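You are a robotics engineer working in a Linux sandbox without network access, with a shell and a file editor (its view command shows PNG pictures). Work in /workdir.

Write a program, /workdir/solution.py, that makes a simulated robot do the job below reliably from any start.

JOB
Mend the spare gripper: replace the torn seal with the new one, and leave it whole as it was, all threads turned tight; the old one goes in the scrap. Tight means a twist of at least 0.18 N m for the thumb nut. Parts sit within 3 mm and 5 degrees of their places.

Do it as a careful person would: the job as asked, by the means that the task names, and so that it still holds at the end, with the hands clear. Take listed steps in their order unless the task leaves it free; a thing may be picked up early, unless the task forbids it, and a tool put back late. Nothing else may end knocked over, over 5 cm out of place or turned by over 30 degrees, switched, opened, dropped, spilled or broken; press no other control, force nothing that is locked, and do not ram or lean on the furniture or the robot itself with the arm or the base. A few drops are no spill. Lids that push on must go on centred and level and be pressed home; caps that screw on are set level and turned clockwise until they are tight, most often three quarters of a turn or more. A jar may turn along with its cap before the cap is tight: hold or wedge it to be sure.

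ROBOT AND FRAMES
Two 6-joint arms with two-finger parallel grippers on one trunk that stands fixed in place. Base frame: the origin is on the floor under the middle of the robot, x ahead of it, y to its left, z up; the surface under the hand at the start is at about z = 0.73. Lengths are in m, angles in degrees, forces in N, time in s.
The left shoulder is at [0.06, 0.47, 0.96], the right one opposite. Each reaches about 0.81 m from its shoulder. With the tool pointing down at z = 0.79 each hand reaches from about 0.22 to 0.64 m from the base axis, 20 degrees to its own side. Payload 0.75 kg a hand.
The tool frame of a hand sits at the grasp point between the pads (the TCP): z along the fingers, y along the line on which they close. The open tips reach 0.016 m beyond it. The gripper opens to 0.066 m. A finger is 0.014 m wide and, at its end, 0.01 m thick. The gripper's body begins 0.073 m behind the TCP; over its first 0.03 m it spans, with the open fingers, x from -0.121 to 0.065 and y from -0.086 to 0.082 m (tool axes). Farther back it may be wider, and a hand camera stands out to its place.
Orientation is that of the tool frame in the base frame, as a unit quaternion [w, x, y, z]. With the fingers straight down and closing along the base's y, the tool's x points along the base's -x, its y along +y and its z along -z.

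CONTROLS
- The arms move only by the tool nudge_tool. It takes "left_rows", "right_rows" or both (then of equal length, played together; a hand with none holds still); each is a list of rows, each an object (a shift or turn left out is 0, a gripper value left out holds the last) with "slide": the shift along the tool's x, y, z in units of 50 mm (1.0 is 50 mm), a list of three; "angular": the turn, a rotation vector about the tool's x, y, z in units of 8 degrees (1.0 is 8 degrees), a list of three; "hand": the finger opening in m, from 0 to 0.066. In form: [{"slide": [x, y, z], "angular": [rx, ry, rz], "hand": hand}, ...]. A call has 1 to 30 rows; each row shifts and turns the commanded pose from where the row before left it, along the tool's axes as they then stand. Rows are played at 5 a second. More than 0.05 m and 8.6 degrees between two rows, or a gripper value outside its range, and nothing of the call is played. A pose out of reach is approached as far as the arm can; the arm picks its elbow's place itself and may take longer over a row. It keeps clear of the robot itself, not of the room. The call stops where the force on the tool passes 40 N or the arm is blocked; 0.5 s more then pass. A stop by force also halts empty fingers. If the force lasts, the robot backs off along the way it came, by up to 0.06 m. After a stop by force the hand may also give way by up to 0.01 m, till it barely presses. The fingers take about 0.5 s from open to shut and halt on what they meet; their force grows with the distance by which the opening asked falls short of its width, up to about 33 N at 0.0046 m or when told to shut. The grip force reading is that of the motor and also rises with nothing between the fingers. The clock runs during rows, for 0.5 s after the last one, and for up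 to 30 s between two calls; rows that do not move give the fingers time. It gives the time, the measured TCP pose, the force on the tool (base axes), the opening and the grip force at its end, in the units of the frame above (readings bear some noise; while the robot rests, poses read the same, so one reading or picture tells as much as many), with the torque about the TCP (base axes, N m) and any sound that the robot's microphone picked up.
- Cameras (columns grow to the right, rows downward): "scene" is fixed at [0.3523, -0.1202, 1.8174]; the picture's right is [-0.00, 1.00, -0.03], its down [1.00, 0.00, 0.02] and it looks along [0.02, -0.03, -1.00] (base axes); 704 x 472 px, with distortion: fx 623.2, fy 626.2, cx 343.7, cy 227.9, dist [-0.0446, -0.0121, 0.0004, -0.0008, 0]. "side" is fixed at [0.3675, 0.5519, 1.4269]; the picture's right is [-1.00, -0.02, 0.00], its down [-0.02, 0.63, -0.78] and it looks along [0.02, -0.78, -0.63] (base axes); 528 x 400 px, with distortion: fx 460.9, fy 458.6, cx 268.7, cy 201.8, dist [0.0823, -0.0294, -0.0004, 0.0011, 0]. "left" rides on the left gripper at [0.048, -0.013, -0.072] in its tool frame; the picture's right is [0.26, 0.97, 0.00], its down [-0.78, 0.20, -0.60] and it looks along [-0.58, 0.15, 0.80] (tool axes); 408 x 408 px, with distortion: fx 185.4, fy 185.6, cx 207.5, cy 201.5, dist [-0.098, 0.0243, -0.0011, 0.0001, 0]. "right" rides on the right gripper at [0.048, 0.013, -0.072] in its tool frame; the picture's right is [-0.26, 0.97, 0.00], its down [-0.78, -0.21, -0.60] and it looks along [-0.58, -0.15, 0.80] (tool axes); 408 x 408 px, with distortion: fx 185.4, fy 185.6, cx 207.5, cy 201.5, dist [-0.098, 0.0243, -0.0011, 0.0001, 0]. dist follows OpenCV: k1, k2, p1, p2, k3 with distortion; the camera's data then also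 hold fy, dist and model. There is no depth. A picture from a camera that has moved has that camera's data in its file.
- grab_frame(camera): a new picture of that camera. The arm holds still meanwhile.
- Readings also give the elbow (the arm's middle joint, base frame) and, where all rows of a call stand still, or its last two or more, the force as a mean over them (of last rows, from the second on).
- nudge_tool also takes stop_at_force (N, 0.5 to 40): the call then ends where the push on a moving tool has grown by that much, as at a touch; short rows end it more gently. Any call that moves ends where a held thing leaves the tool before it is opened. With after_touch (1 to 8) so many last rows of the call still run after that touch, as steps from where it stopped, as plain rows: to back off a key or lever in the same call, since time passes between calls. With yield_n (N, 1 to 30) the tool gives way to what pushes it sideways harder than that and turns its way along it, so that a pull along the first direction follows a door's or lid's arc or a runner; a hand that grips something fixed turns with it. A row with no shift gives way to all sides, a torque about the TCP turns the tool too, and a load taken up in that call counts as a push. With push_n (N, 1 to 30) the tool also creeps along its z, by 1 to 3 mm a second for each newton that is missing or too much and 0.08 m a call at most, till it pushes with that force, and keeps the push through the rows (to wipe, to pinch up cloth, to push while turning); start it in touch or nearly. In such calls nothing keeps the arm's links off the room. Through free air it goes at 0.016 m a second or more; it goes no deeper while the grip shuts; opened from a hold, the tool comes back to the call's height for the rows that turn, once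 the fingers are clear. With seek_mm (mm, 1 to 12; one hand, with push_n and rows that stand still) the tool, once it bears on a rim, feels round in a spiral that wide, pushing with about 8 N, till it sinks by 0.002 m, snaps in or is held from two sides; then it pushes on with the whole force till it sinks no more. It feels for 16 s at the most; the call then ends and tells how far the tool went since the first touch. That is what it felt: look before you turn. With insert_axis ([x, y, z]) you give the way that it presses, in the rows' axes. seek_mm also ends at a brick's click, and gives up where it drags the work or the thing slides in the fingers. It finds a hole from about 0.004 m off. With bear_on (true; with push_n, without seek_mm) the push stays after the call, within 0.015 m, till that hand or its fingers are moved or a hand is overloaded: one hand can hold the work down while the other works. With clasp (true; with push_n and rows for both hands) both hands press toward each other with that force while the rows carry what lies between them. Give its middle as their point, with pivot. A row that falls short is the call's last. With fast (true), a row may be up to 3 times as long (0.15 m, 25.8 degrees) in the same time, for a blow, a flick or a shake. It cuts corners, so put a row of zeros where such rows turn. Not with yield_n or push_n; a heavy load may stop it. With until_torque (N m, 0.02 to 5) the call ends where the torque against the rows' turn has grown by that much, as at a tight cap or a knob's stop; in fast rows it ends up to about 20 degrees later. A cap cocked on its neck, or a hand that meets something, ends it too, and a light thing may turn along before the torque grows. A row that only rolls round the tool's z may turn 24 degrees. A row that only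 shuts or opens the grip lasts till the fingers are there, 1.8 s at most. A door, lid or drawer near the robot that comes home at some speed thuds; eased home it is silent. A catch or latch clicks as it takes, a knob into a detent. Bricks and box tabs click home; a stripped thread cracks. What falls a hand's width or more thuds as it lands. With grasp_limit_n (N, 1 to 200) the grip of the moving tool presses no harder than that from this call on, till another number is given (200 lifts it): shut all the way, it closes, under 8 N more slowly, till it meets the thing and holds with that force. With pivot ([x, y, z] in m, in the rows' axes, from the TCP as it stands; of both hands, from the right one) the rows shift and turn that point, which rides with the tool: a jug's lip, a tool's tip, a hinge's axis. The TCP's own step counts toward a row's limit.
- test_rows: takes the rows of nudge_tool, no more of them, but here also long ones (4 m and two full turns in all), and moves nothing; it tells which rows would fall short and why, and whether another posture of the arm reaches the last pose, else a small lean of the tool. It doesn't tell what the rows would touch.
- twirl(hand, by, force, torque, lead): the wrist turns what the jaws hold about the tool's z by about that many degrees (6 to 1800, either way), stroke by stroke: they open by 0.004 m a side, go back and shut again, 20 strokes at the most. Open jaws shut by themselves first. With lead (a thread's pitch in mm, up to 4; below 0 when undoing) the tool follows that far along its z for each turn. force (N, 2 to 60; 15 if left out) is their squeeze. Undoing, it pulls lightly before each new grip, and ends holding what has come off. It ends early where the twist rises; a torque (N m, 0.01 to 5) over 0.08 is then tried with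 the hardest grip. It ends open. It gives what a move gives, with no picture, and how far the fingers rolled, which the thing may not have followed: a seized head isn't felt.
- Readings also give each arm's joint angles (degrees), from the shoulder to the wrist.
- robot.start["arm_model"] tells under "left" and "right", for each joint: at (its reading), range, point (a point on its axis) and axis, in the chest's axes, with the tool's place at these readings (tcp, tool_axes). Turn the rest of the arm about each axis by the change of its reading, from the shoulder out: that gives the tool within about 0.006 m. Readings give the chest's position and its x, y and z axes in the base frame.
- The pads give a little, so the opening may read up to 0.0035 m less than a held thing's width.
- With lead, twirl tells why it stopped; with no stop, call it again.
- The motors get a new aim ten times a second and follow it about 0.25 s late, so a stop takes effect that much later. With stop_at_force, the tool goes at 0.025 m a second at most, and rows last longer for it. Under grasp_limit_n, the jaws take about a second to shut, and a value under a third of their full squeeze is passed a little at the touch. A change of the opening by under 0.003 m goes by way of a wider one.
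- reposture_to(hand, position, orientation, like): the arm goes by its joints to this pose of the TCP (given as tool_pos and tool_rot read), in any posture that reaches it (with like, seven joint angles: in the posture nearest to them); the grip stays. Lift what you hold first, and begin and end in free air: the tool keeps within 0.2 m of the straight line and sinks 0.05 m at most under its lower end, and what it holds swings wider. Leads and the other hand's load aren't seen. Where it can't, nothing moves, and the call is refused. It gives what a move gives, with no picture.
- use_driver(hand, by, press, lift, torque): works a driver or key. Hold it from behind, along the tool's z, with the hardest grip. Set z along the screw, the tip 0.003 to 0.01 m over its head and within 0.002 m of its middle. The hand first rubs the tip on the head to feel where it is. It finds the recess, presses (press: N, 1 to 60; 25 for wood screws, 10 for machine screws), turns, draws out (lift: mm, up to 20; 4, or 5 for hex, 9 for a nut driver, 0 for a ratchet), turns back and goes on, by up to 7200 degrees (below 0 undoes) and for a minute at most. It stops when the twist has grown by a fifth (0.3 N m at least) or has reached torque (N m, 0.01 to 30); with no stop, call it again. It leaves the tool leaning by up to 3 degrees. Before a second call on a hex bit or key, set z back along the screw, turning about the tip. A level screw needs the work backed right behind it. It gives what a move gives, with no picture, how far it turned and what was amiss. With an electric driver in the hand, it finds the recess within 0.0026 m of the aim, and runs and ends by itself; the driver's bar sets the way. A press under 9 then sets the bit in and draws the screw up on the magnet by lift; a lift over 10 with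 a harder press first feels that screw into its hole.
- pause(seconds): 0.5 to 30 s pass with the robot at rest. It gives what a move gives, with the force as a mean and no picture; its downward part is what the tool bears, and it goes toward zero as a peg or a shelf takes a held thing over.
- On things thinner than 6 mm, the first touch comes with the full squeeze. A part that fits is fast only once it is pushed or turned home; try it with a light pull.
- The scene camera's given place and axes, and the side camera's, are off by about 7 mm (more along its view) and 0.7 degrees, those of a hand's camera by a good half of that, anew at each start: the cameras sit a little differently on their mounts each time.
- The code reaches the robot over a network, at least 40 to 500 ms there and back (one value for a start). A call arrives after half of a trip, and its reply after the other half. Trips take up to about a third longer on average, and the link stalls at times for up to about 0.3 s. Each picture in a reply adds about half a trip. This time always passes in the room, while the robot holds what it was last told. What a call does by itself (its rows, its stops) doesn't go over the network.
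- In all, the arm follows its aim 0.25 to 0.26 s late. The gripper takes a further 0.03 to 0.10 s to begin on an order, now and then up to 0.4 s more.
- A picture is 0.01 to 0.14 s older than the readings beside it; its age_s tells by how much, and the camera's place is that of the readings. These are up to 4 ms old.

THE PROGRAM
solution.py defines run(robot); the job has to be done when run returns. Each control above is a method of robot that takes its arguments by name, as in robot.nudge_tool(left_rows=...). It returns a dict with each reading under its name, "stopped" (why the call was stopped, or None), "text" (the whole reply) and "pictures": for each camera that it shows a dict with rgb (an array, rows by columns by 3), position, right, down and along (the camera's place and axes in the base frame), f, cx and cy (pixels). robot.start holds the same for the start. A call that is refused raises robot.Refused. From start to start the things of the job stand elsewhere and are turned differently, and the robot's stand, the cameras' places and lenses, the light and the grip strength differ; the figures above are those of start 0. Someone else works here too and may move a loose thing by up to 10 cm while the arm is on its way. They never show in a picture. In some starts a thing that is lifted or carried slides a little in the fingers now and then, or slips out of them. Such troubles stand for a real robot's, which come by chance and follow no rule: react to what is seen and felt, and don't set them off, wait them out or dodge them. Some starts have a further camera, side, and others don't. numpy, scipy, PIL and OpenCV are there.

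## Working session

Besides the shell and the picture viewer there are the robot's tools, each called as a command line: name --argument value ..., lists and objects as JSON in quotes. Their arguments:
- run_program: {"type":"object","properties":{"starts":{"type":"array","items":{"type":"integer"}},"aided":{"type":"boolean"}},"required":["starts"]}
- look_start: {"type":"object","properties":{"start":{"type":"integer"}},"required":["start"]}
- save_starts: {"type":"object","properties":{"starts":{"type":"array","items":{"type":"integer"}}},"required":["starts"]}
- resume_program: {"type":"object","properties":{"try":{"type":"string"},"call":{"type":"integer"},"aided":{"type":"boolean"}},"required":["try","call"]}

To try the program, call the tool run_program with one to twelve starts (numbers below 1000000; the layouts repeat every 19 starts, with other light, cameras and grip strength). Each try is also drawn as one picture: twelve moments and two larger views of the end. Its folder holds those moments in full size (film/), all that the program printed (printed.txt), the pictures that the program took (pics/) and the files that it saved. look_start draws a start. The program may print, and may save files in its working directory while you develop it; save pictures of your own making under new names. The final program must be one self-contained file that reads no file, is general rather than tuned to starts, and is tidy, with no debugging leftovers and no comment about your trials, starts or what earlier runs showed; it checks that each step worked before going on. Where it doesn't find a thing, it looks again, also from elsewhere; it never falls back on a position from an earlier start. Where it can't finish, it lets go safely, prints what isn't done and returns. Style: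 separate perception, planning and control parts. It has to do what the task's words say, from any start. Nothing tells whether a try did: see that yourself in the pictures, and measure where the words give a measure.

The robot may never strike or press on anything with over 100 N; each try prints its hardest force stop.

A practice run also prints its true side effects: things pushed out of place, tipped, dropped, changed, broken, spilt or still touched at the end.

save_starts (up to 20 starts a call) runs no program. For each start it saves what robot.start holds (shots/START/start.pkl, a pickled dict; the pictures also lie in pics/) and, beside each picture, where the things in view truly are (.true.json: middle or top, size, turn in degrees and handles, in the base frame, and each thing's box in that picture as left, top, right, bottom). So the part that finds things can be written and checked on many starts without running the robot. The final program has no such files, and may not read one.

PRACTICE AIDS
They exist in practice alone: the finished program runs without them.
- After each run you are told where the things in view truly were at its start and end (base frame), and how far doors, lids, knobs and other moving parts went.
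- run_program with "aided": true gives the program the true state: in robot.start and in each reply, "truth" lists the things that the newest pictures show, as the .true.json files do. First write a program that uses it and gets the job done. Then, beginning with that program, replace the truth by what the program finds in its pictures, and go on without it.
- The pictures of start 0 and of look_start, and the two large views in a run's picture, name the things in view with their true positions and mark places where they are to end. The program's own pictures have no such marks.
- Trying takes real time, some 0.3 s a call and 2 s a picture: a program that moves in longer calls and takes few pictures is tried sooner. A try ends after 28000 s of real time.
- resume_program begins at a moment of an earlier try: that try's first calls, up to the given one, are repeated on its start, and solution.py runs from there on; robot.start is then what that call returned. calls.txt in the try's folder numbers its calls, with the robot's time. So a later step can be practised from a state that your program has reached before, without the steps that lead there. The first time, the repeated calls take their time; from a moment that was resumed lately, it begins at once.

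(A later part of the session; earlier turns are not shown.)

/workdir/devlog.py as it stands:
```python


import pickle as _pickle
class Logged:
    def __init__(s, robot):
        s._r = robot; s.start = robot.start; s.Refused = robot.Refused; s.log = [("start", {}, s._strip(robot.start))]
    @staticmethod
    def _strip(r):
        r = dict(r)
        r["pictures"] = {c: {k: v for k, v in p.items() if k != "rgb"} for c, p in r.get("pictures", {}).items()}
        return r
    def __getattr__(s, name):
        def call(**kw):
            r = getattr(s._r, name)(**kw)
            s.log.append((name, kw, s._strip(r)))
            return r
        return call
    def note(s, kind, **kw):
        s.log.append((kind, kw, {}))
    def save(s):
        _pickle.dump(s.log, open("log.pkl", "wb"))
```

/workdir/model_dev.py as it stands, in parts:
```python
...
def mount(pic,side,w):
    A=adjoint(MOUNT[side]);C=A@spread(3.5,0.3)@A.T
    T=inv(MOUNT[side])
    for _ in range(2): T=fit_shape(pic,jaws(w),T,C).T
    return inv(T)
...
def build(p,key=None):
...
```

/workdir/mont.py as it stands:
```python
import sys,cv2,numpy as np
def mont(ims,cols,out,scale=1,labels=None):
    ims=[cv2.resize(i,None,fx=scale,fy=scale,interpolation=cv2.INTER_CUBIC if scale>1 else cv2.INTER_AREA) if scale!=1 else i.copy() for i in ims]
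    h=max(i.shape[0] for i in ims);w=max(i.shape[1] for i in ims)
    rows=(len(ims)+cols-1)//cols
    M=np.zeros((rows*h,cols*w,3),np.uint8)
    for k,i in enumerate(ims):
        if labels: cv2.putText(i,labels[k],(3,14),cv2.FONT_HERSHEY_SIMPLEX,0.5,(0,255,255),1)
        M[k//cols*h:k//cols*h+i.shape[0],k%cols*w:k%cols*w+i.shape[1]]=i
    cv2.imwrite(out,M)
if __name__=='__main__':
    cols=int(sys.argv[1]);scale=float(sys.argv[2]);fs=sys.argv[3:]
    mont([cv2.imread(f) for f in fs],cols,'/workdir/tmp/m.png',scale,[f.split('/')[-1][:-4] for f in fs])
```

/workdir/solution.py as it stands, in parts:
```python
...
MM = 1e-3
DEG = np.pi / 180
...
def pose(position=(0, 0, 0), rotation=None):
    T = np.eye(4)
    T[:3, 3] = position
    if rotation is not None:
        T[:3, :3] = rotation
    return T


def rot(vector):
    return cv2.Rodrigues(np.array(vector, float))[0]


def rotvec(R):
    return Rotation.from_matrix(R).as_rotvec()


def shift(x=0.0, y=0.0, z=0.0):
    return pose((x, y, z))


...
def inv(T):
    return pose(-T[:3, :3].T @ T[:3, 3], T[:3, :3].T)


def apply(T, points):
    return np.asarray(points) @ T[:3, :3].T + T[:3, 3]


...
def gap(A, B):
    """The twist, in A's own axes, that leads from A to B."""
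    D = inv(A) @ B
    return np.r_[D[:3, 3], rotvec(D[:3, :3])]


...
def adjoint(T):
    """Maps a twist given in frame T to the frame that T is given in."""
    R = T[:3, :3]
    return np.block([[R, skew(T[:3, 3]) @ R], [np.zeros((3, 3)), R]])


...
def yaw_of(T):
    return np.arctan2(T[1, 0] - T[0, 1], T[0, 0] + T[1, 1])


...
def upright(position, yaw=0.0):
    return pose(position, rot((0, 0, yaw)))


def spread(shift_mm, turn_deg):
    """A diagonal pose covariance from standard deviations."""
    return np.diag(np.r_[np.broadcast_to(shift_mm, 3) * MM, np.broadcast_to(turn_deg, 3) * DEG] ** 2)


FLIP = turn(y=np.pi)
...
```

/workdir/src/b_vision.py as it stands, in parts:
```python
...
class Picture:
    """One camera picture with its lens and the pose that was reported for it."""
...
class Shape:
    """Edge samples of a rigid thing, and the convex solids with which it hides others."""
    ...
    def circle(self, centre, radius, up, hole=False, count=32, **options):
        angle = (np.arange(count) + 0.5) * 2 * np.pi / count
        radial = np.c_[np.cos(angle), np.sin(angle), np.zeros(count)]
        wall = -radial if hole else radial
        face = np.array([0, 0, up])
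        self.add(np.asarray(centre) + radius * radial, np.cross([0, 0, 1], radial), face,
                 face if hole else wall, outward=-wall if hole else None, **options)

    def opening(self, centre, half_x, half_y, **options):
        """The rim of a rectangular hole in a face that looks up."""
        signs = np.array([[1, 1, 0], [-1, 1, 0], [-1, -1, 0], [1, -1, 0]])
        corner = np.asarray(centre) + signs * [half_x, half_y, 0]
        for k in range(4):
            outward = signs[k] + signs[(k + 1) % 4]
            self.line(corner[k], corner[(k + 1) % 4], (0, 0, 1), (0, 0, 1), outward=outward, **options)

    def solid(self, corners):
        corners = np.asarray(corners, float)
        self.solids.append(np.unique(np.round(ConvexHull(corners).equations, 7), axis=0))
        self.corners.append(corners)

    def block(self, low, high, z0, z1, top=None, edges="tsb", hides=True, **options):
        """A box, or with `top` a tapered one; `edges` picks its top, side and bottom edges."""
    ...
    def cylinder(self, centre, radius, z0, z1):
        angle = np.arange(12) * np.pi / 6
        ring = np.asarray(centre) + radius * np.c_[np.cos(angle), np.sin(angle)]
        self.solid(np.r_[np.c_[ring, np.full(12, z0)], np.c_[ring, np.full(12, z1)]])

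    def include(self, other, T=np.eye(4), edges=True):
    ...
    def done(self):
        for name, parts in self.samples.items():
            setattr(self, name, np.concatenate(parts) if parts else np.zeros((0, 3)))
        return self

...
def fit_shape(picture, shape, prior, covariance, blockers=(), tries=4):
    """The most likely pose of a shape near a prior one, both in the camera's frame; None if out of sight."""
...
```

```bash
cd /workdir; cat runs/004*/printed.txt | head -75 | cut -c1-150
```

```text
slow staircase
0.0 [-0.26  0.24 -0.58 -0.09 -0.02 -0.09] [-0.05 -0.05  0.08  0.12 -0.13 -0.06]
0.5 [-0.2   0.25 -0.15  0.14  0.1  -0.  ] [ 0.    0.29 -0.1  -0.01 -0.08  0.  ]
1.0 [-0.08  0.24  0.08  0.05 -0.04  0.1 ] [-0.01  0.65 -0.08  0.18  0.24  0.05]
1.5 [ 0.03  0.32  0.17 -0.06  0.09  0.03] [-0.02  0.92  0.07  0.39  0.29  0.26]
2.0 [ 0.16  0.2   0.34 -0.02 -0.11  0.21] [-0.04  1.39  0.16  0.45  0.65  0.24]
2.5 [ 0.23  0.07  0.47  0.02 -0.26  0.32] [0.01 1.87 0.28 0.51 0.98 0.28]
3.0 [ 0.2   0.45  0.07  0.03 -0.04  0.35] [0.15 1.85 0.92 0.6  0.93 0.4 ]
2.5 [ 0.06 -0.06 -0.07 -0.08 -0.04  0.17] [0.18 2.01 0.82 0.61 0.77 0.42]
2.0 [-0.05 -0.34 -0.33 -0.07 -0.16  0.01] [0.17 1.94 0.83 0.5  0.71 0.43]
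1.5 [-0.16 -0.83 -0.14  0.05 -0.4  -0.09] [0.18 2.07 0.38 0.28 0.77 0.39]
1.0 [-0.08 -1.06 -0.25 -0.06 -0.38  0.12] [-0.01  1.96  0.24  0.29  0.58  0.03]
0.5 [-0.1  -1.35 -0.39 -0.19 -0.26 -0.02] [-0.1   1.89  0.14  0.32  0.29  0.02]
0.0 [-0.12 -1.53 -0.21 -0.2  -0.45  0.06] [-0.19  1.73 -0.29  0.23  0.3  -0.22]
-0.5 [-0.04 -1.1  -0.3  -0.28 -0.08  0.1 ] [-0.38  0.94 -0.45  0.21 -0.25 -0.4 ]
-1.0 [-0.15 -1.43 -0.24 -0.05 -0.34 -0.09] [-0.38  0.92 -0.77 -0.12 -0.16 -0.36]
-1.5 [-0.14 -1.44 -0.18 -0.21 -0.36 -0.11] [-0.5   0.58 -1.07 -0.06 -0.32 -0.49]
-2.0 [-0.05 -1.42 -0.16 -0.36 -0.49 -0.05] [-0.7   0.21 -1.35 -0.01 -0.36 -0.7 ]
-2.5 [ 0.04 -1.34 -0.06 -0.42 -0.52 -0.  ] [-0.91 -0.21 -1.7  -0.05 -0.51 -0.9 ]
-3.0 [-0.03 -1.29 -0.28 -0.35 -0.41  0.03] [-0.94 -0.61 -1.72 -0.22 -0.79 -1.08]
-2.5 [ 0.09 -0.93  0.06 -0.27 -0.11  0.19] [-0.95 -0.63 -1.81 -0.2  -0.92 -1.09]
-2.0 [ 0.22 -0.54  0.05 -0.15  0.06  0.36] [-0.98 -0.66 -1.55 -0.22 -0.91 -1.12]
-1.5 [ 0.31 -0.19  0.29 -0.04  0.12  0.33] [-0.96 -0.67 -1.54 -0.23 -0.8  -0.93]
-1.0 [ 0.31  0.12  0.11 -0.11  0.07  0.38] [-0.84 -0.63 -1.11 -0.06 -0.57 -0.83]
-0.5 [0.21 0.35 0.19 0.03 0.07 0.32] [-0.63 -0.5  -0.94 -0.1  -0.4  -0.62]
0.0 [ 0.29  0.39  0.19 -0.04 -0.01  0.46] [-0.6  -0.2  -0.69  0.07 -0.14 -0.61]
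0.5 [ 0.34  0.23  0.31 -0.11 -0.01  0.4 ] [-0.54  0.32 -0.56  0.24  0.03 -0.41]
1.0 [0.12 0.5  0.02 0.03 0.1  0.38] [-0.22  0.39 -0.02  0.2   0.1  -0.24]
slow dither
[ 0.61 -0.54  4.04 -0.09 -0.24 -0.26  0.21 -0.14  1.84] [-0.16  0.   -0.  ] [ 0.18 -0.56  0.02 -0.15 -0.02  0.19]
[ 0.11  0.09 -1.59 -0.49 -0.11  0.71  0.11 -0.11 -2.29] [-0.   -0.16 -0.  ] [ 0.17 -0.41  0.28 -0.16 -0.24  0.25]
[ 0.17  1.24  1.57  0.47 -0.46 -0.03 -0.43 -0.66  0.27] [0.16 0.   0.32] [ 0.1  -0.47  0.08  0.03 -0.07 -0.1 ]
[-0.39 -0.26 -0.89  0.11  1.54  0.21  0.31 -0.66  1.41] [ 0.   -0.16  0.16] [ 0.1  -0.47 -0.02 -0.05 -0.06  0.04]
[ 0.67 -0.57 -0.84 -1.03 -0.97 -1.04  0.97  0.63  0.56] [-0.08  0.24  0.16] [ 0.2  -0.5   0.22 -0.06 -0.28  0.14]
[-1.1   0.72  0.98  0.4  -0.18 -0.02  0.8  -0.58 -0.32] [-0.16  0.    0.08] [ 0.25 -0.58  0.24 -0.14 -0.32  0.26]
[-0.34  0.21  1.38  0.46  1.11 -0.82  0.06 -0.29  1.18] [-0.   -0.16 -0.16] [ 0.19 -0.52 -0.11 -0.14 -0.11  0.21]
[-1.05  0.21 -1.71 -1.05 -0.99 -1.31  1.45  0.51 -0.11] [-0.16  0.   -0.16] [ 0.17 -0.44  0.23 -0.15 -0.36  0.18]
slow dither rms [0.66 0.6  1.89 0.61 0.86 0.71 0.71 0.5  1.25]
fast dither
[ 0.22  0.18  2.75 -0.98  0.58 -1.15  1.32 -0.32  2.05] [-0.32  0.16  0.08] [ 0.17 -0.72  0.13 -0.12 -0.43  0.18]
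[-0.16  0.47 -0.23  0.54  0.17 -0.73 -0.16  0.37 -0.73] [-0.08  0.08 -0.16] [ 0.12 -0.47 -0.01 -0.12 -0.45  0.27]
[ 0.36 -1.18  1.36 -1.84 -0.68  0.26  1.76  1.02 -1.14] [-0.08  0.08 -0.  ] [ 0.24 -0.49 -0.05 -0.22 -0.31  0.26]
[ 0.91  2.51  4.17 -0.29 -1.39 -3.13 -1.09 -1.39 -0.33] [ 0.41 -0.24 -0.16] [ 0.15 -0.46 -0.21 -0.05  0.02  0.16]
[ 1.03  0.7   0.67 -1.37  1.3  -2.33  0.03 -0.    1.97] [-0.08  0.08 -0.  ] [ 0.07 -0.46 -0.26 -0.21 -0.22  0.09]
[-0.42 -0.65  1.77  0.88 -0.75  0.17 -0.12 -0.85 -0.33] [ 0.08 -0.08 -0.16] [ 0.2  -0.73 -0.07 -0.12 -0.13  0.21]
[ 0.34  0.19  0.3  -0.56 -0.11 -0.8   1.24  1.39 -0.7 ] [-0.32  0.16 -0.  ] [ 0.22 -0.41 -0.39 -0.21 -0.13  0.24]
[-0.29  0.93  0.51 -1.79  0.23 -0.79  1.21 -1.97  2.31] [-0.08  0.08 -0.08] [ 0.2  -0.72 -0.22 -0.21 -0.09  0.29]
fast dither rms [0.56 1.1  1.96 1.17 0.8  1.52 1.07 1.1  1.41]
short dither
[-0.39 -0.28 -3.64 -0.79 -0.58  0.06  0.81 -1.08 -1.44] [ 0.    0.32 -0.08] [ 0.24 -0.57  0.31 -0.05 -0.3   0.24]
[-0.66  1.84  0.1  -0.86 -0.76 -1.    0.14  0.74 -1.4 ] [ 0.16 -0.16 -0.16] [ 0.06 -0.26  0.17 -0.16 -0.21  0.21]
[ 0.34  0.34  3.27  0.24  0.24 -0.13 -0.46 -1.56 -1.13] [ 0.08 -0.08  0.08] [ 0.13 -0.41  0.1  -0.16  0.01  0.02]
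[ 1.44 -0.2   1.63 -1.76 -0.8   0.13  0.34  1.    1.23] [-0.16  0.32 -0.  ] [ 0.13 -0.66  0.05 -0.14  0.05  0.02]
[ 0.49  1.65  0.86  0.69 -0.25 -1.34  0.79  0.25 -0.44] [0.16 0.   0.08] [ 0.16 -0.29 -0.41 -0.14  0.03 -0.01]
[-2.39 -1.1  -2.27  0.61  0.2   1.43 -1.09 -0.6   1.73] [-0.   -0.32 -0.16] [ 0.1  -0.69  0.09 -0.24  0.12  0.19]
[ 1.93 -0.52 -0.    0.33  0.68  0.9  -0.67  1.38 -0.7 ] [ 0.   -0.16  0.32] [ 0.15 -0.32 -0.52 -0.33  0.35 -0.  ]
[-0.21 -0.95  0.6   0.79  1.05 -0.7  -0.21 -1.05 -2.8 ] [ 0.24 -0.08 -0.  ] [ 0.13 -0.27 -0.15 -0.06  0.04 -0.06]
short dither rms [1.25 1.04 2.03 0.87 0.64 0.88 0.64 1.03 1.52]
comp
[-1.18 -0.    1.39  0.52  0.8   3.29 -0.18 -0.1  -2.01] [ 0.08 -0.08 -0.16] [ 0.11 -0.4  -0.14 -0.15  0.03 -0.  ]
[ 2.11 -0.91 -0.44  0.11  0.69 -0.64  0.11 -0.41 -0.54] [ 0.08 -0.08  0.08] [ 0.22 -0.27 -0.23 -0.15  0.03  0.14]
[-0.08  1.79  0.35  0.02  0.79  1.15 -0.88  0.19  2.65] [-0.08  0.08 -0.16] [ 0.08 -0.39 -0.37 -0.13  0.    0.  ]
[-0.29 -1.54 -1.61 -0.99  0.66 -0.01  0.51 -0.44 -0.01] [-0.    0.   -0.16] [ 0.1  -0.43 -0.17 -0.14 -0.06  0.02]
[ 0.23  0.64  0.98  0.13 -0.56 -1.42  0.13  0.54  2.78] [-0.24 -0.08  0.16] [ 0.1  -0.42 -0.36 -0.13  0.08 -0.01]
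[ 0.2   0.21 -1.54  0.4  -0.39 -1.34  0.4  -0.49 -1.24] [ 0.16 -0.16 -0.16] [ 0.18 -0.21 -0.39 -0.2   0.12  0.14]
[ 0.35 -0.81  1.49 -0.35  1.09  0.99  0.75 -0.11  0.89] [ 0.   -0.16  0.24] [ 0.22 -0.22 -0.62 -0.24  0.32  0.09]
[-0.48  0.89 -2.1   0.92 -0.41  1.5  -1.28 -0.81  1.5 ] [0.16 0.   0.08] [ 0.18 -0.4  -0.41 -0.18  0.15  0.07]
comp rms [0.89 1.02 1.36 0.55 0.71 1.57 0.66 0.45 1.72]
comp2
[ 0.28 -0.27 -1.65 -1.12  0.13 -1.45  1.18  0.43  2.35] [-0.32  0.32 -0.  ] [ 0.2  -0.43 -0.31 -0.22 -0.01  0.03]
[ 0.23 -0.1   0.18 -0.27  0.4   0.08 -1.37 -1.8  -1.02] [ 0.16  0.   -0.16] [ 0.2  -0.56 -0.05 -0.23 -0.11  0.09]
[-1.85  0.76  0.96  1.55 -0.74 -2.24 -0.85  0.66  1.36] [-0.08 -0.08 -0.16] [ 0.15 -0.52 -0.12 -0.28  0.01  0.12]
[ 2.43  0.05 -0.27 -1.47 -0.25 -0.37  0.63 -0.25 -0.77] [-0.   -0.16 -0.16] [ 0.21 -0.34 -0.29 -0.24  0.15  0.18]
[ 0.19 -0.08  0.98 -0.61  1.12  0.08 -0.51 -0.58 -1.22] [-0.08  0.08  0.16] [ 0.18 -0.43 -0.14 -0.28 -0.01  0.15]
[ 0.41  0.48  1.3  -0.19 -0.52  0.7   0.91  0.98  0.5 ] [-0.08  0.08 -0.  ] [ 0.17 -0.4  -0.38 -0.23  0.11  0.13]
```

```bash
cd /workdir
cat > src/c_models.py <<'E'


# ----------------------------------------------------------------------------
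# Perception: what the things look like
# ----------------------------------------------------------------------------
# Every thing has its frame in the middle of its underside, with its length along y.

BODY_TOP, SEAL_THICK, PLATE_THICK = 112 * MM, 10 * MM, 9 * MM
PLATE_TOP = BODY_TOP + SEAL_THICK + PLATE_THICK
STUD_Y, STUD_RADIUS, STUD_TOP = 63 * MM, 2.5 * MM, 145 * MM
POST_Y, POST_HALF, POST_TOP = 24.2 * MM, 6 * MM, 150 * MM
NUT_RADIUS, NUT_HIGH, NUT_COLLAR = 12.5 * MM, 16 * MM, 4 * MM
FINGER_SOCKET, FINGER_HIGH = 26.2 * MM, 78.5 * MM
BLOCK_HIGH = 14 * MM
TIP_REACH = 16 * MM
OPEN = 0.066


def mm(*values):
    return np.array(values, float) * MM


def jaws_shape(width):
    """The robot's own fingers in the tool's frame, with the edges that the hand's camera sees."""
    shape = Shape()
    for side in (1, -1):
        def at(x, y, z):
            return mm(x, side * y, z) + (0, side * width / 2, 0)
        near, far, inner, back = at(8.6, 0, 15.6), at(-1.7, 0, 15.6), at(-23.1, 5.75, -45), at(14.3, 14.6, -15)
        facing = (0.5, 0, -1)
        shape.line(near, far, facing, facing, outward=(0, -side, 0), look=DARK, pitch=1 * MM)
        shape.line(far, inner, facing, facing, outward=(0, -side, 0), look=DARK, pitch=1.5 * MM)
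        shape.line(near, back, facing, facing, outward=(1, 0, 0), look=DARK, pitch=1.5 * MM)
        shape.solid([near, far, inner, at(-28, 7, -60), at(18, 24, -33), at(20, 7, -60), at(22, 36, -50),
                     at(-20, 36, -50), at(22, 30, -68), at(-28, 30, -68)])
    return shape.done()


def finger_shape():
    shape = Shape()
    shape.block(mm(-12.9, -12), mm(12.9, 12), 0, FINGER_SOCKET)
    shape.block(mm(-10, -12.2), mm(10, 7.8), FINGER_SOCKET, FINGER_HIGH, top=(mm(-10, -12.2), mm(10, -4.2)), edges="ts")
    shape.block(mm(-8.6, -14.9), mm(8.6, -12.2), 50.2 * MM, 78.1 * MM, look=RED, only="outline", pitch=1.5 * MM)
    return shape.done()


def nut_shape():
    shape = Shape()
    shape.circle((0, 0, NUT_HIGH), NUT_RADIUS, 1, look=YELLOW, only="outline")
    shape.circle((0, 0, NUT_COLLAR), NUT_RADIUS, -1, look=YELLOW, only="outline")
    shape.circle((0, 0, NUT_HIGH), 3.1 * MM, 1, hole=True, look=NAVY, count=12)
    shape.cylinder((0, 0), NUT_RADIUS, NUT_COLLAR, NUT_HIGH)
    shape.cylinder((0, 0), 7 * MM, 0, NUT_COLLAR)
    return shape.done()


def slab_shape(half, thick, look, hole_look):
    """A cover plate or a seal, with two slots and two holes."""
    shape = Shape()
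    if look == ANY:
        shape.block(-half, half, 0, thick, edges="t")
    else:
        shape.block(-half, half, 0, thick, look=look, only="outline")
    for end in (1, -1):
        shape.opening((0, end * 26.7 * MM, thick), 7.5 * MM, 17.4 * MM, look=hole_look, pitch=1.5 * MM)
        shape.circle((0, end * STUD_Y, thick), 3.5 * MM, 1, hole=True, look=hole_look, count=12)
    return shape.done()


def stand_shape():
    """The foot and the body of the spare gripper."""
    shape = Shape()
    shape.block(mm(-50.5, -70.5), mm(50.5, 70.5), 0, 5.4 * MM, edges="tb", look=NAVY, only="outline")
    shape.block(mm(-23.2, -74), mm(23.2, 74), 52.7 * MM, BODY_TOP, only="outline")
    shape.cylinder((0, 0), 31 * MM, 5 * MM, 22 * MM)
    shape.cylinder((0, 0), 24 * MM, 22 * MM, 53 * MM)
    return shape.done()


def tray_shape():
    shape = Shape()
    shape.block(mm(-60, -105), mm(60, 105), 0, 30 * MM, edges="tb", look=RED, only="outline", pitch=4 * MM)
    return shape.done()
E
cat > src/e_kinematics.py <<'E'


# ----------------------------------------------------------------------------
# Planning: the arms' geometry
# ----------------------------------------------------------------------------

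def about_y(angle):
    c, s = np.cos(angle), np.sin(angle)
    return np.array([[c, 0, s], [0, 1, 0], [-s, 0, c]])


def about_z(angle):
    c, s = np.cos(angle), np.sin(angle)
    return np.array([[c, -s, 0], [s, c, 0], [0, 0, 1]])


class Linkage:
    """An arm's six angles: waist, shoulder (from upright), elbow, forearm roll, wrist bend and wrist roll."""

    def __init__(self, model, chest):
        points, tcp = apply(chest, model["point"]), apply(chest, model["tcp"])
        self.shoulder = points[1]
        self.upper, self.fore, self.hand = np.linalg.norm(np.diff([*points[[1, 3, 5]], tcp], axis=0), axis=1)
        axes = Rotation.from_matrix(chest[:3, :3] @ np.array(model["tool_axes"]).T).as_matrix()
        joints = [0, 1, 3, 4, 5, 6]
        zero = self.angles(pose(tcp, axes)) - np.array(model["at"])[joints] * DEG
        self.limits = np.array(model["range"])[joints] * DEG + (zero * [0, 1, 1, 0, 1, 0])[:, None]

    def chain(self, q):
        """The tool's pose, and a point on and the direction of each joint's axis."""
        waist = about_z(q[0])
        upper, fore = waist @ about_y(q[1]), waist @ about_y(q[1] + q[2])
        rolled = fore @ about_z(q[3])
        tool = rolled @ about_y(q[4]) @ about_z(q[5])
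        elbow = self.shoulder + self.upper * upper[:, 2]
        wrist = elbow + self.fore * fore[:, 2]
        points = np.array([self.shoulder, self.shoulder, elbow, wrist, wrist, wrist])
        axes = np.array([waist[:, 2], waist[:, 1], waist[:, 1], fore[:, 2], rolled[:, 1], tool[:, 2]])
        return pose(wrist + self.hand * tool[:, 2], tool), points, axes

    def tool(self, q):
        return self.chain(q)[0]

    def jacobian(self, q, point=None):
        T, points, axes = self.chain(q)
        return np.r_[np.cross(axes, (T[:3, 3] if point is None else point) - points).T, axes.T]

    def angles(self, T):
        """The elbow-up angles for a pose of the tool; the arm is stretched out if that lies too far."""
        x, y, z = T[:3, 3] - self.hand * T[:3, 2] - self.shoulder
        waist, out = np.arctan2(y, x), np.hypot(x, y)
        cosine = (out * out + z * z - self.upper ** 2 - self.fore ** 2) / (2 * self.upper * self.fore)
        elbow = np.arccos(np.clip(cosine, -1, 1))
        shoulder = np.arctan2(out, z) - np.arctan2(self.fore * np.sin(elbow), self.upper + self.fore * np.cos(elbow))
        R = (about_z(waist) @ about_y(shoulder + elbow)).T @ T[:3, :3]
        return np.array([waist, shoulder, elbow, np.arctan2(R[1, 2], R[0, 2]),
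                         np.arccos(np.clip(R[2, 2], -1, 1)), np.arctan2(R[2, 1], -R[2, 0])])

    def room(self, q):
        """The least angle by which a posture keeps from a joint's stop, a stretched elbow or a straight wrist."""
        stops = np.minimum(q - self.limits[:, 0], self.limits[:, 1] - q).min()
        return min(stops, q[2] - 14 * DEG, q[4] - 14 * DEG, 80 * DEG - abs(q[3]))
E
cat > src/d_calibration.py <<'E'


# ----------------------------------------------------------------------------
# Perception: where the hands truly are
# ----------------------------------------------------------------------------

class Calibration:
    """Kalman filter over each arm's joint offsets and local error, and the place of the spare gripper."""

    BLOCK = {"left": 0, "right": 12}
    STAND = slice(24, 28)
    LOCAL = spread(1.0, 0.22)
    JITTER = spread(0.35, 0.06)

    def __init__(self, linkages, angles):
        self.linkages = linkages
        self.state = np.zeros(28)
        self.covariance = np.eye(28)
        self.anchor = {}
        for side, first in self.BLOCK.items():
            lever = linkages[side].jacobian(angles[side])[:3]
            information = np.eye(6) / (2.5 * DEG) ** 2 + lever.T @ lever / (10 * MM) ** 2
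            self.covariance[first:first + 6, first:first + 6] = np.linalg.inv(information)
            self.covariance[first + 6:first + 12, first + 6:first + 12] = self.LOCAL
            self.anchor[side] = linkages[side].tool(angles[side])

    def place_stand(self, T):
        self.state[self.STAND] = *T[:3, 3], yaw_of(T)
        self.covariance[self.STAND, :] = self.covariance[:, self.STAND] = 0
        self.covariance[self.STAND, self.STAND] = np.diag([0.05, 0.05, 0.005, 10 * DEG]) ** 2

    def stand(self, state=None):
        x, y, z, yaw = (self.state if state is None else state)[self.STAND]
        return upright((x, y, z), yaw)

    def _local(self, side, read, state):
        """The local error, which fades with the distance from where it was seen."""
        away = gap(self.anchor[side], read)
        keep = np.exp(-np.linalg.norm(away[:3]) / 0.25 - np.linalg.norm(away[3:]) / (150 * DEG))
        return keep, keep * state[self.BLOCK[side] + 6:][:6]

    def true_tool(self, side, q, state=None):
        state = self.state if state is None else state
        linkage = self.linkages[side]
        T = linkage.tool(q + state[self.BLOCK[side]:][:6])
        _, local = self._local(side, linkage.tool(q), state)
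        return pose(T[:3, 3] + local[:3], rot(local[3:]) @ T[:3, :3])

    def angles_for(self, side, T):
        """The angles that the motors read when the tool truly is at T."""
        linkage, offsets = self.linkages[side], self.state[self.BLOCK[side]:][:6]
        _, local = self._local(side, linkage.tool(linkage.angles(T) - offsets), self.state)
        return linkage.angles(pose(T[:3, 3] - local[:3], rot(-local[3:]) @ T[:3, :3])) - offsets

    def move_anchor(self, side, q):
        read = self.linkages[side].tool(q)
        keep, local = self._local(side, read, self.state)
        part = slice(self.BLOCK[side] + 6, self.BLOCK[side] + 12)
        self.state[part] = local
        self.covariance[part, :] *= keep
        self.covariance[:, part] *= keep
        self.covariance[part, part] += (1 - keep ** 2) * self.LOCAL
        self.anchor[side] = read

    def _linearise(self, side, q, mount, state):
        def seen(values):
            return inv(self.true_tool(side, q, values) @ mount) @ self.stand(values)
        T = seen(state)
        slope = np.zeros((6, 28))
        for k in [*range(self.BLOCK[side], self.BLOCK[side] + 12), *range(24, 28)]:
            slope[:, k] = gap(T, seen(state + 1e-4 * np.eye(28)[k])) / 1e-4
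        carry = adjoint(inv(mount @ T))
        return T, slope, carry @ self.JITTER @ carry.T

    def expect(self, side, q, mount):
        """The spare gripper's expected pose in a hand camera's frame, and its covariance."""
        self.move_anchor(side, q)
        T, slope, jitter = self._linearise(side, q, mount, self.state)
        return T, slope @ self.covariance @ slope.T + jitter

    def update(self, side, q, mount, fit):
        self.move_anchor(side, q)
        state = self.state.copy()
        noise = np.linalg.inv(fit.information + np.linalg.inv(spread(200, 60)))
        for _ in range(3):
            T, slope, jitter = self._linearise(side, q, mount, state)
            gain = self.covariance @ slope.T @ np.linalg.inv(slope @ self.covariance @ slope.T + jitter + noise)
            state = self.state + gain @ (gap(T, fit.T) + slope @ (state - self.state))
        self.state = state
        self.covariance -= gain @ slope @ self.covariance
        self.covariance = (self.covariance + self.covariance.T) / 2
E
cat > src/g_arm.py <<'E'


# ----------------------------------------------------------------------------
# Control: one arm
# ----------------------------------------------------------------------------

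def reading_pose(reply, side):
    w, x, y, z = reply[side + "_tool_rot"]
    return pose(reply[side + "_tool_pos"], Rotation.from_quat([x, y, z, w]).as_matrix())


def between(A, B, part):
    return pose(A[:3, 3] + part * (B[:3, 3] - A[:3, 3]), A[:3, :3] @ rot(part * rotvec(A[:3, :3].T @ B[:3, :3])))


class View:
    """A hand camera's picture, with the arm's angles and the jaws that stand in its way."""

    def __init__(self, arm, picture):
        self.arm, self.picture = arm, picture
        self.q = arm.linkage.angles(picture.reported @ inv(arm.given_mount))
        self.jaws = jaws_shape(arm.width)

    @property
    def camera(self):
        return self.arm.calibration.true_tool(self.arm.side, self.q) @ self.arm.mount


class Arm:
    """Moves one hand to true poses in spite of its joints' offsets, sag and friction."""

    STICTION = np.array([0.2, 0.8, 0.35, 0.17, 0.22, 0.21]) * DEG

    def __init__(self, robot, side, linkage, calibration):
        self.robot, self.side, self.linkage, self.calibration = robot, side, linkage, calibration
        self.reply = robot.start
        self.command = reading_pose(self.reply, side)
        self.given_mount = inv(self.command) @ Picture(robot.start["pictures"][side]).reported
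        self.mount = self.given_mount
        self.sag = np.array([0, -0.4, 0, 0, 0, 0]) * DEG
        self.held = None

    @property
    def q(self):
        return self.linkage.angles(reading_pose(self.reply, self.side))

    @property
    def tool(self):
        return self.calibration.true_tool(self.side, self.q)

    @property
    def width(self):
        return self.reply[self.side + "_gripper_width"]

    @property
    def force(self):
        return np.array(self.reply[self.side + "_wrist_force"])

    def angles_for(self, T):
        return self.calibration.angles_for(self.side, T)

    def look(self):
        return View(self, Picture(self.robot.grab_frame(camera=self.side)["pictures"][self.side]))

    def play(self, aims, hand=None, **options):
        """Commands the angles one after another, a row each; returns why the arm stopped early, if it did."""
        rows = []
        for q in aims:
            target = self.linkage.tool(q + self.sag)
            whole = gap(self.command, target)
            parts = int(np.ceil(max(np.linalg.norm(whole[:3]) / 0.045, np.linalg.norm(whole[3:]) / (8 * DEG), 1e-6)))
            for remaining in range(parts, 0, -1):
                reached = between(self.command, target, 1 / remaining)
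                move, self.command = gap(self.command, reached), reached
                rows.append({"slide": (move[:3] / 0.05).tolist(), "angular": (move[3:] / (8 * DEG)).tolist()})
        if hand is not None:
            rows[0]["hand"] = float(hand)
        for first in range(0, len(rows), 30):
            self.reply = self.robot.nudge_tool(**{self.side + "_rows": rows[first:first + 30]}, **options)
            if self.reply["stopped"]:
                self.resume()
                return self.reply["stopped"]
        return None

    def resume(self):
        """Takes the command up again after the robot has moved or stopped the hand by itself."""
        self.command = reading_pose(self.reply, self.side)

    def follow(self, path, hand=None, **options):
        """Runs along a list of angles, leading each joint by its friction, and relaxes at the end."""
        steps = np.diff([self.q, *path], axis=0)
        lead = np.clip(steps / (0.08 * DEG), -1, 1) * self.STICTION
        return self.play([*(np.array(path) + lead), path[-1] + lead[-1], path[-1]], hand, **options)

    def line(self, start, end, pace):
        move = gap(start, end)
        count = int(np.ceil(max(np.linalg.norm(move[:3]) / pace, np.linalg.norm(move[3:]) / (7 * DEG), 1e-6)))
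        return [self.angles_for(between(start, end, (k + 1) / count)) for k in range(count)]

    def glide(self, T, pace=0.012, hand=None, **options):
        return self.follow(self.line(self.tool, T, pace), hand, **options)

    def grip(self, width, **options):
        self.reply = self.robot.nudge_tool(**{self.side + "_rows": [{"hand": float(width)}, {}, {}]}, **options)
        return self.width

    def error(self, T, point=(0, 0, 0)):
        """How far a point of the tool is from where it would be with the tool at T, and the turn that is missing."""
        now = self.tool
        return apply(T, point) - apply(now, point), rotvec(T[:3, :3] @ now[:3, :3].T)

    def settle(self, T, across=1.0 * MM, height=1.5 * MM, point=(0, 0, 0), tries=8):
        """Brings the tool to T in free air; the last millimetre sideways is done by the wrist alone."""
        for _ in range(tries):
            miss, twist = self.error(T, point)
            sideways, rough = np.linalg.norm(miss[:2]), abs(miss[2]) > height or np.linalg.norm(twist) > 1.0 * DEG
            if sideways < across and not rough:
                return True
            now = self.q
            if rough or sideways > 2 * MM:
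                change = self.angles_for(T) - now
            else:
                lever = self.linkage.jacobian(now, apply(reading_pose(self.reply, self.side), point))
                change = np.zeros(6)
                change[3:5] = np.linalg.lstsq(lever[:2, 3:5], miss[:2], rcond=None)[0]
            push = np.clip(change / (0.08 * DEG), -1, 1) * self.STICTION
            if self.play([now + change + push] * 2 + [now + change]):
                return False
            self.sag = self.sag + 0.5 * (now + change - self.q) * (np.abs(change) > 0.05 * DEG)
        return False
E
cat > build.sh <<'E'
#!/bin/bash
# usage: build.sh main.py  (dev)   |  build.sh final
cd /workdir
if [ "$1" = final ]; then cat src/[a-z]_*.py > solution.py; else cat src/[a-z]_*.py devlog.py "$@" > solution.py; fi
python3 -m py_compile solution.py
E
chmod +x build.sh
cat > exp1.py <<'E'
np.set_printoptions(precision=2,suppress=True,linewidth=170)
def fmt(t): return '[%s | %s]'%(' '.join('%6.1f'%(x/MM) for x in t[:3]),' '.join('%5.1f'%(x/DEG) for x in t[3:]))
SEATS={'plate':shift(z=BODY_TOP+SEAL_THICK),'torn':shift(z=BODY_TOP),'nut+':shift(0,STUD_Y,PLATE_TOP),'nut-':shift(0,-STUD_Y,PLATE_TOP),
  'finger+':shift(0,POST_Y,PLATE_TOP+MM),'finger-':upright((0,-POST_Y,PLATE_TOP+MM),np.pi)}
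SH={'plate':slab_shape(mm(28,78),PLATE_THICK,ANY,DARK),'torn':slab_shape(mm(27,77),SEAL_THICK,YELLOW,DARK),'nut':nut_shape(),'finger':finger_shape()}
def run(robot):
    robot=Logged(robot)
    try: main(robot)
    finally: robot.save()
def main(robot):
    st=robot.start
    chest=pose(st['chest position'],Rotation.from_matrix(np.array(st['chest axes']).T).as_matrix())
    LK={s:Linkage(st['arm_model'][s],chest) for s in ('left','right')}
    cal=Calibration(LK,{s:LK[s].angles(reading_pose(st,s)) for s in LK})
    c=[t['centre'] for t in st['truth'] if t['name']=='cover plate'][0]
    cal.place_stand(upright((c[0],c[1],.73)));cal.covariance[24,24]=cal.covariance[25,25]=.002**2;cal.covariance[27,27]=(1*DEG)**2;cal.covariance[26,26]=.001**2
    L,R=[Arm(robot,s,LK[s],cal) for s in LK]
    on=dict(SEATS)
    def look(arm,rounds=1):
        v=arm.look();S=Shape().include(stand_shape())
        for n,T in on.items(): S.include(SH[n.strip('+-')],T)
        S.done();bl=[(v.jaws,inv(arm.mount),1*MM)]
        if arm.held: bl.append((SH[arm.held[0]],inv(arm.mount)@arm.held[1],2*MM))
        T0,C=cal.expect(arm.side,v.q,arm.mount);T=T0
        for _ in range(rounds): F=fit_shape(v.picture,S,T,C,bl);T=F.T
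        A=adjoint(inv(arm.mount@T0));print('look',fmt(np.linalg.solve(A,gap(T0,T))),'match %.2f n %.0f'%(F.match,F.count))
        robot.note('fit',T=T,mount=arm.mount,on=dict(on),width=arm.width,held=arm.held)
        if F.match>.5: cal.update(arm.side,v.q,arm.mount,F)
        return v
    def truth(*names):
        for t in robot.log[-2][2].get('truth',[]) or R.reply.get('truth',[]):
            if any(n in t['name'] for n in names): print('   true',t['name'],t.get('centre'),t.get('yaw'),t.get('tilt'),t.get('foot_top_z'))
    def at(x,y,z,yaw): return cal.stand()@upright((x,y,z),yaw*DEG)@FLIP
    def say(tag): print(tag,fmt(gap(cal.stand(),R.tool@inv(FLIP))),'F',R.force,'M',R.reply['right_moment'],'w',R.width,R.reply['right_finger_force'],R.reply['stopped'],{k:v for k,v in R.reply.items() if not k.startswith(('left','right','chest','text','truth','pictures','stopped'))})
    L.glide(upright((0.3,0.3,1.05))@FLIP,.03)
    R.glide(at(-.02,0,.30,0),.03)
    v=R.look();T=inv(R.given_mount);A=adjoint(R.given_mount)
    for _ in range(2): T=fit_shape(v.picture,v.jaws,T,A@spread(3.5,.3)@A.T).T
    R.mount=inv(T)
    look(R,3)
    R.glide(at(0,-.03,.27,90),.03);look(R)
    print(cal.state[12:18]/DEG)
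    spots={'finger+':(-.10,-.20),'finger-':(-.10,-.29),'nut+':(-.02,-.19),'nut-':(-.03,-.28)}
    for name,yaw in (('finger+',90),('finger-',-90)):
        y=SEATS[name][1,3]-np.sign(yaw)*.003
        R.glide(at(0,y,.25,R_yaw:=0),.03) if yaw<0 else 0
        R.glide(at(0,y,.25,yaw),.03,hand=.044);R.settle(at(0,y,.235,yaw));look(R)
        G=at(0,y,.180,yaw);R.glide(G,.008);print(R.settle(G));look(R);print(R.settle(G));say('at finger')
        R.grip(0);say('shut');look(R)
        R.held=('finger',inv(R.tool)@cal.stand()@SEATS[name]);del on[name]
        z0=R.tool[2,3]
        for k in range(1,16):
            R.play([R.angles_for(shift(z=.006*k)@G)]);say('pull %d'%k)
            if R.tool[2,3]>z0+.03: break
        look(R);truth('finger')
        R.glide(at(0,y,.27,yaw),.01);look(R)
        x,y=spots[name]
        R.glide(at(x,y,.27,0),.03);R.glide(at(x,y,.06,0),.02);R.settle(at(x,y,.055,0));R.look();R.glide(at(x,y,.045,0),.003);say('down')
        R.grip(.044);R.held=None;R.glide(at(x,y,.12,0),.01);R.look();robot.note('x');truth('finger');R.glide(at(x,y,.27,0),.03)
    R.glide(at(0,-STUD_Y,.22,90),.03,hand=.044);look(R)
    G=at(0,-STUD_Y,.151,90);R.glide(G,.008);R.settle(G);look(R);R.settle(G);say('at nut')
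    R.grip(0);say('shut');look(R)
    R.reply=robot.twirl(hand='right',by=-720,force=30,lead=-1);R.resume();print(R.reply['text']);say('twirled');look(R);truth('nut')
E
./build.sh exp1.py
```

```text
(no output)
```

run_program --starts '[0]' --aided true

```text
start 0: the program ran to its end; ended at 146 s after 80 calls; force stops 0; side effects: none; picture: runs/005_start0/film.png
truly, at the start (base frame, m): seal middle [0.376, 0.017, 0.749], turned -83.0 degrees; cover plate middle [0.414, -0.13, 0.856], turned -90.0 degrees; thumb nut middle [0.414, -0.067, 0.869], turned -90.0 degrees; gripper finger middle [0.414, -0.107, 0.901], turned -90.0 degrees; thumb nut middle [0.414, -0.193, 0.869], turned -90.0 degrees; gripper finger middle [0.414, -0.153, 0.901], turned 90.0 degrees; torn seal middle [0.414, -0.13, 0.847], turned -90.0 degrees; scrap top [0.504, -0.4, 0.733], turned -90.0 degrees; seal block middle [0.376, 0.017, 0.737], turned -83.0 degrees
truly, at the end (base frame, m): seal middle [0.376, 0.017, 0.749], turned -83.0 degrees; cover plate middle [0.414, -0.13, 0.856], turned -90.0 degrees; thumb nut middle [0.414, -0.067, 0.869], turned -90.0 degrees; gripper finger middle [0.316, -0.33, 0.769], turned -180.0 degrees; thumb nut middle [0.414, -0.193, 0.869], turned 9.0 degrees; gripper finger middle [0.317, -0.42, 0.769], turned -180.0 degrees; torn seal middle [0.414, -0.13, 0.847], turned -90.0 degrees; scrap top [0.504, -0.4, 0.733], turned -90.0 degrees; seal block middle [0.376, 0.017, 0.737], turned -83.0 degrees; scrap tray middle [0.504, -0.4, 0.745], turned -90.0 degrees; garnish board middle [0.349, 0.445, 0.803], turned 0.0 degrees; leaflet middle [0.675, -0.026, 0.863], turned -104.0 degrees; garnish board middle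 [0.349, 0.49, 0.803], turned 0.0 degrees; garnish board middle [0.349, 0.535, 0.803], turned 0.0 degrees; board block middle [0.349, 0.49, 0.743], turned -90.0 degrees; beaker middle [0.514, 0.445, 0.771], turned 90.0 degrees
0.9   0.0 -90.3] F [ 0.9  0.5 -2.7] M [0.07, -0.11, -0.02] w 0.019 33.1 None {'time': 71.7}
pull 7 [   0.1  -22.3  212.9 |  -0.9   0.0 -90.2] F [ 0.8  1.1 -3.2] M [0.11, -0.08, 0.01] w 0.019 33.1 None {'time': 72.5}
look [   0.1   -0.1    0.4 |  -0.1  -0.0  -0.0] match 0.91 n 261
   true gripper finger [0.316, -0.33, 0.769] -180.0 0 [0.73, 0.808]
   true gripper finger [0.415, -0.153, 0.934] 90.0 1 [0.895, 0.973]
look [  -0.0    0.3   -0.2 |  -0.0  -0.0   0.0] match 0.93 n 337
down [ -97.4 -288.7   50.9 |   0.1  -0.7   0.1] F [-5.8 -0.8 21. ] M [0.04, 0.36, -0.01] w 0.019 33.1 None {'time': 86.9}
   true gripper finger [0.316, -0.33, 0.769] -180.0 0 [0.73, 0.808]
   true gripper finger [0.317, -0.42, 0.769] -180.0 0 [0.73, 0.808]
look [  -0.3    0.7   -0.7 |  -0.0  -0.2   0.0] match 0.84 n 487
look [  -0.2    0.5   -0.1 |   0.0  -0.2  -0.0] match 0.88 n 477
at nut [   0.7  -62.8  150.5 |   0.0  -0.0  89.6] F [ 1.7  1.5 -0.8] M [-0.11, 0.08, 0.05] w 0.0441 0.0 None {'time': 105.0}
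shut [   0.5  -62.9  150.6 |   0.2   0.1  89.6] F [-1.5 -1.3  0.3] M [0.26, -0.13, -0.04] w 0.0239 33.2 None {'time': 106.7}
look [  -0.0    0.1   -0.1 |   0.0  -0.1  -0.0] match 0.89 n 424
time: 145.3
left_tool_pos: [0.2979, 0.3023, 1.053]
left_tool_rot: [0.001, 0.001, 1.0, -0.009]
left_wrist_force: [0.1, 0.3, 0.1]
left_moment: [-0.01, 0.0, 0.0]
left_gripper_width: 0.0662
left_finger_force: 0.0
left_joint angles: [34.7, -13.3, 0.0, 105.8, 0.8, 86.9, 34.4]
left_elbow: [0.0528, 0.4756, 1.2662]
right_tool_pos: [0.4166, -0.1918, 0.8956]
right_tool_rot: [-0.023, 0.002, 0.999, 0.025]
right_wrist_force: [-0.3, -0.6, 0.5]
right_moment: [0.16, -0.11, -0.04]
right_gripper_width: 0.0659
right_finger_force: 0.5
right_joint angles: [36.2, 24.0, 0.0, 88.5, 4.2, 68.0, 34.8]
right_elbow: [0.2015, -0.3648, 1.2092]
chest position: [0.0, -0.0001, 0.9601]
chest axes: [[1.0, 0.0, 0.0], [0.0, 1.0, 0.0], [0.0, 0.0, 1.0]]
stopped: the force on the tool changed by as much as was asked; the commanded pose is now the measured one
fingers rolled: -100.0
strokes: 2
twirled [   3.4  -59.8  163.6 |   0.2   0.2   7.0] F [-0.3 -0.6  0.5] M [0.16, -0.11, -0.04] w 0.0659 0.5 the force on the tool changed by as much as was asked; the commanded pose is now the measured one {'time': 145.3, 'fingers rolled': -100.0, 'strokes': 2}
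look [  -0.3    0.2   -0.5 |   0.0   0.0  -0.0] match 0.86 n 448
   true thumb nut [0.414, -0.067, 0.869] -90.0 0 [0.861, 0.877]
   true thumb nut [0.414, -0.193, 0.869] 9.0 0 [0.861, 0.877]
```

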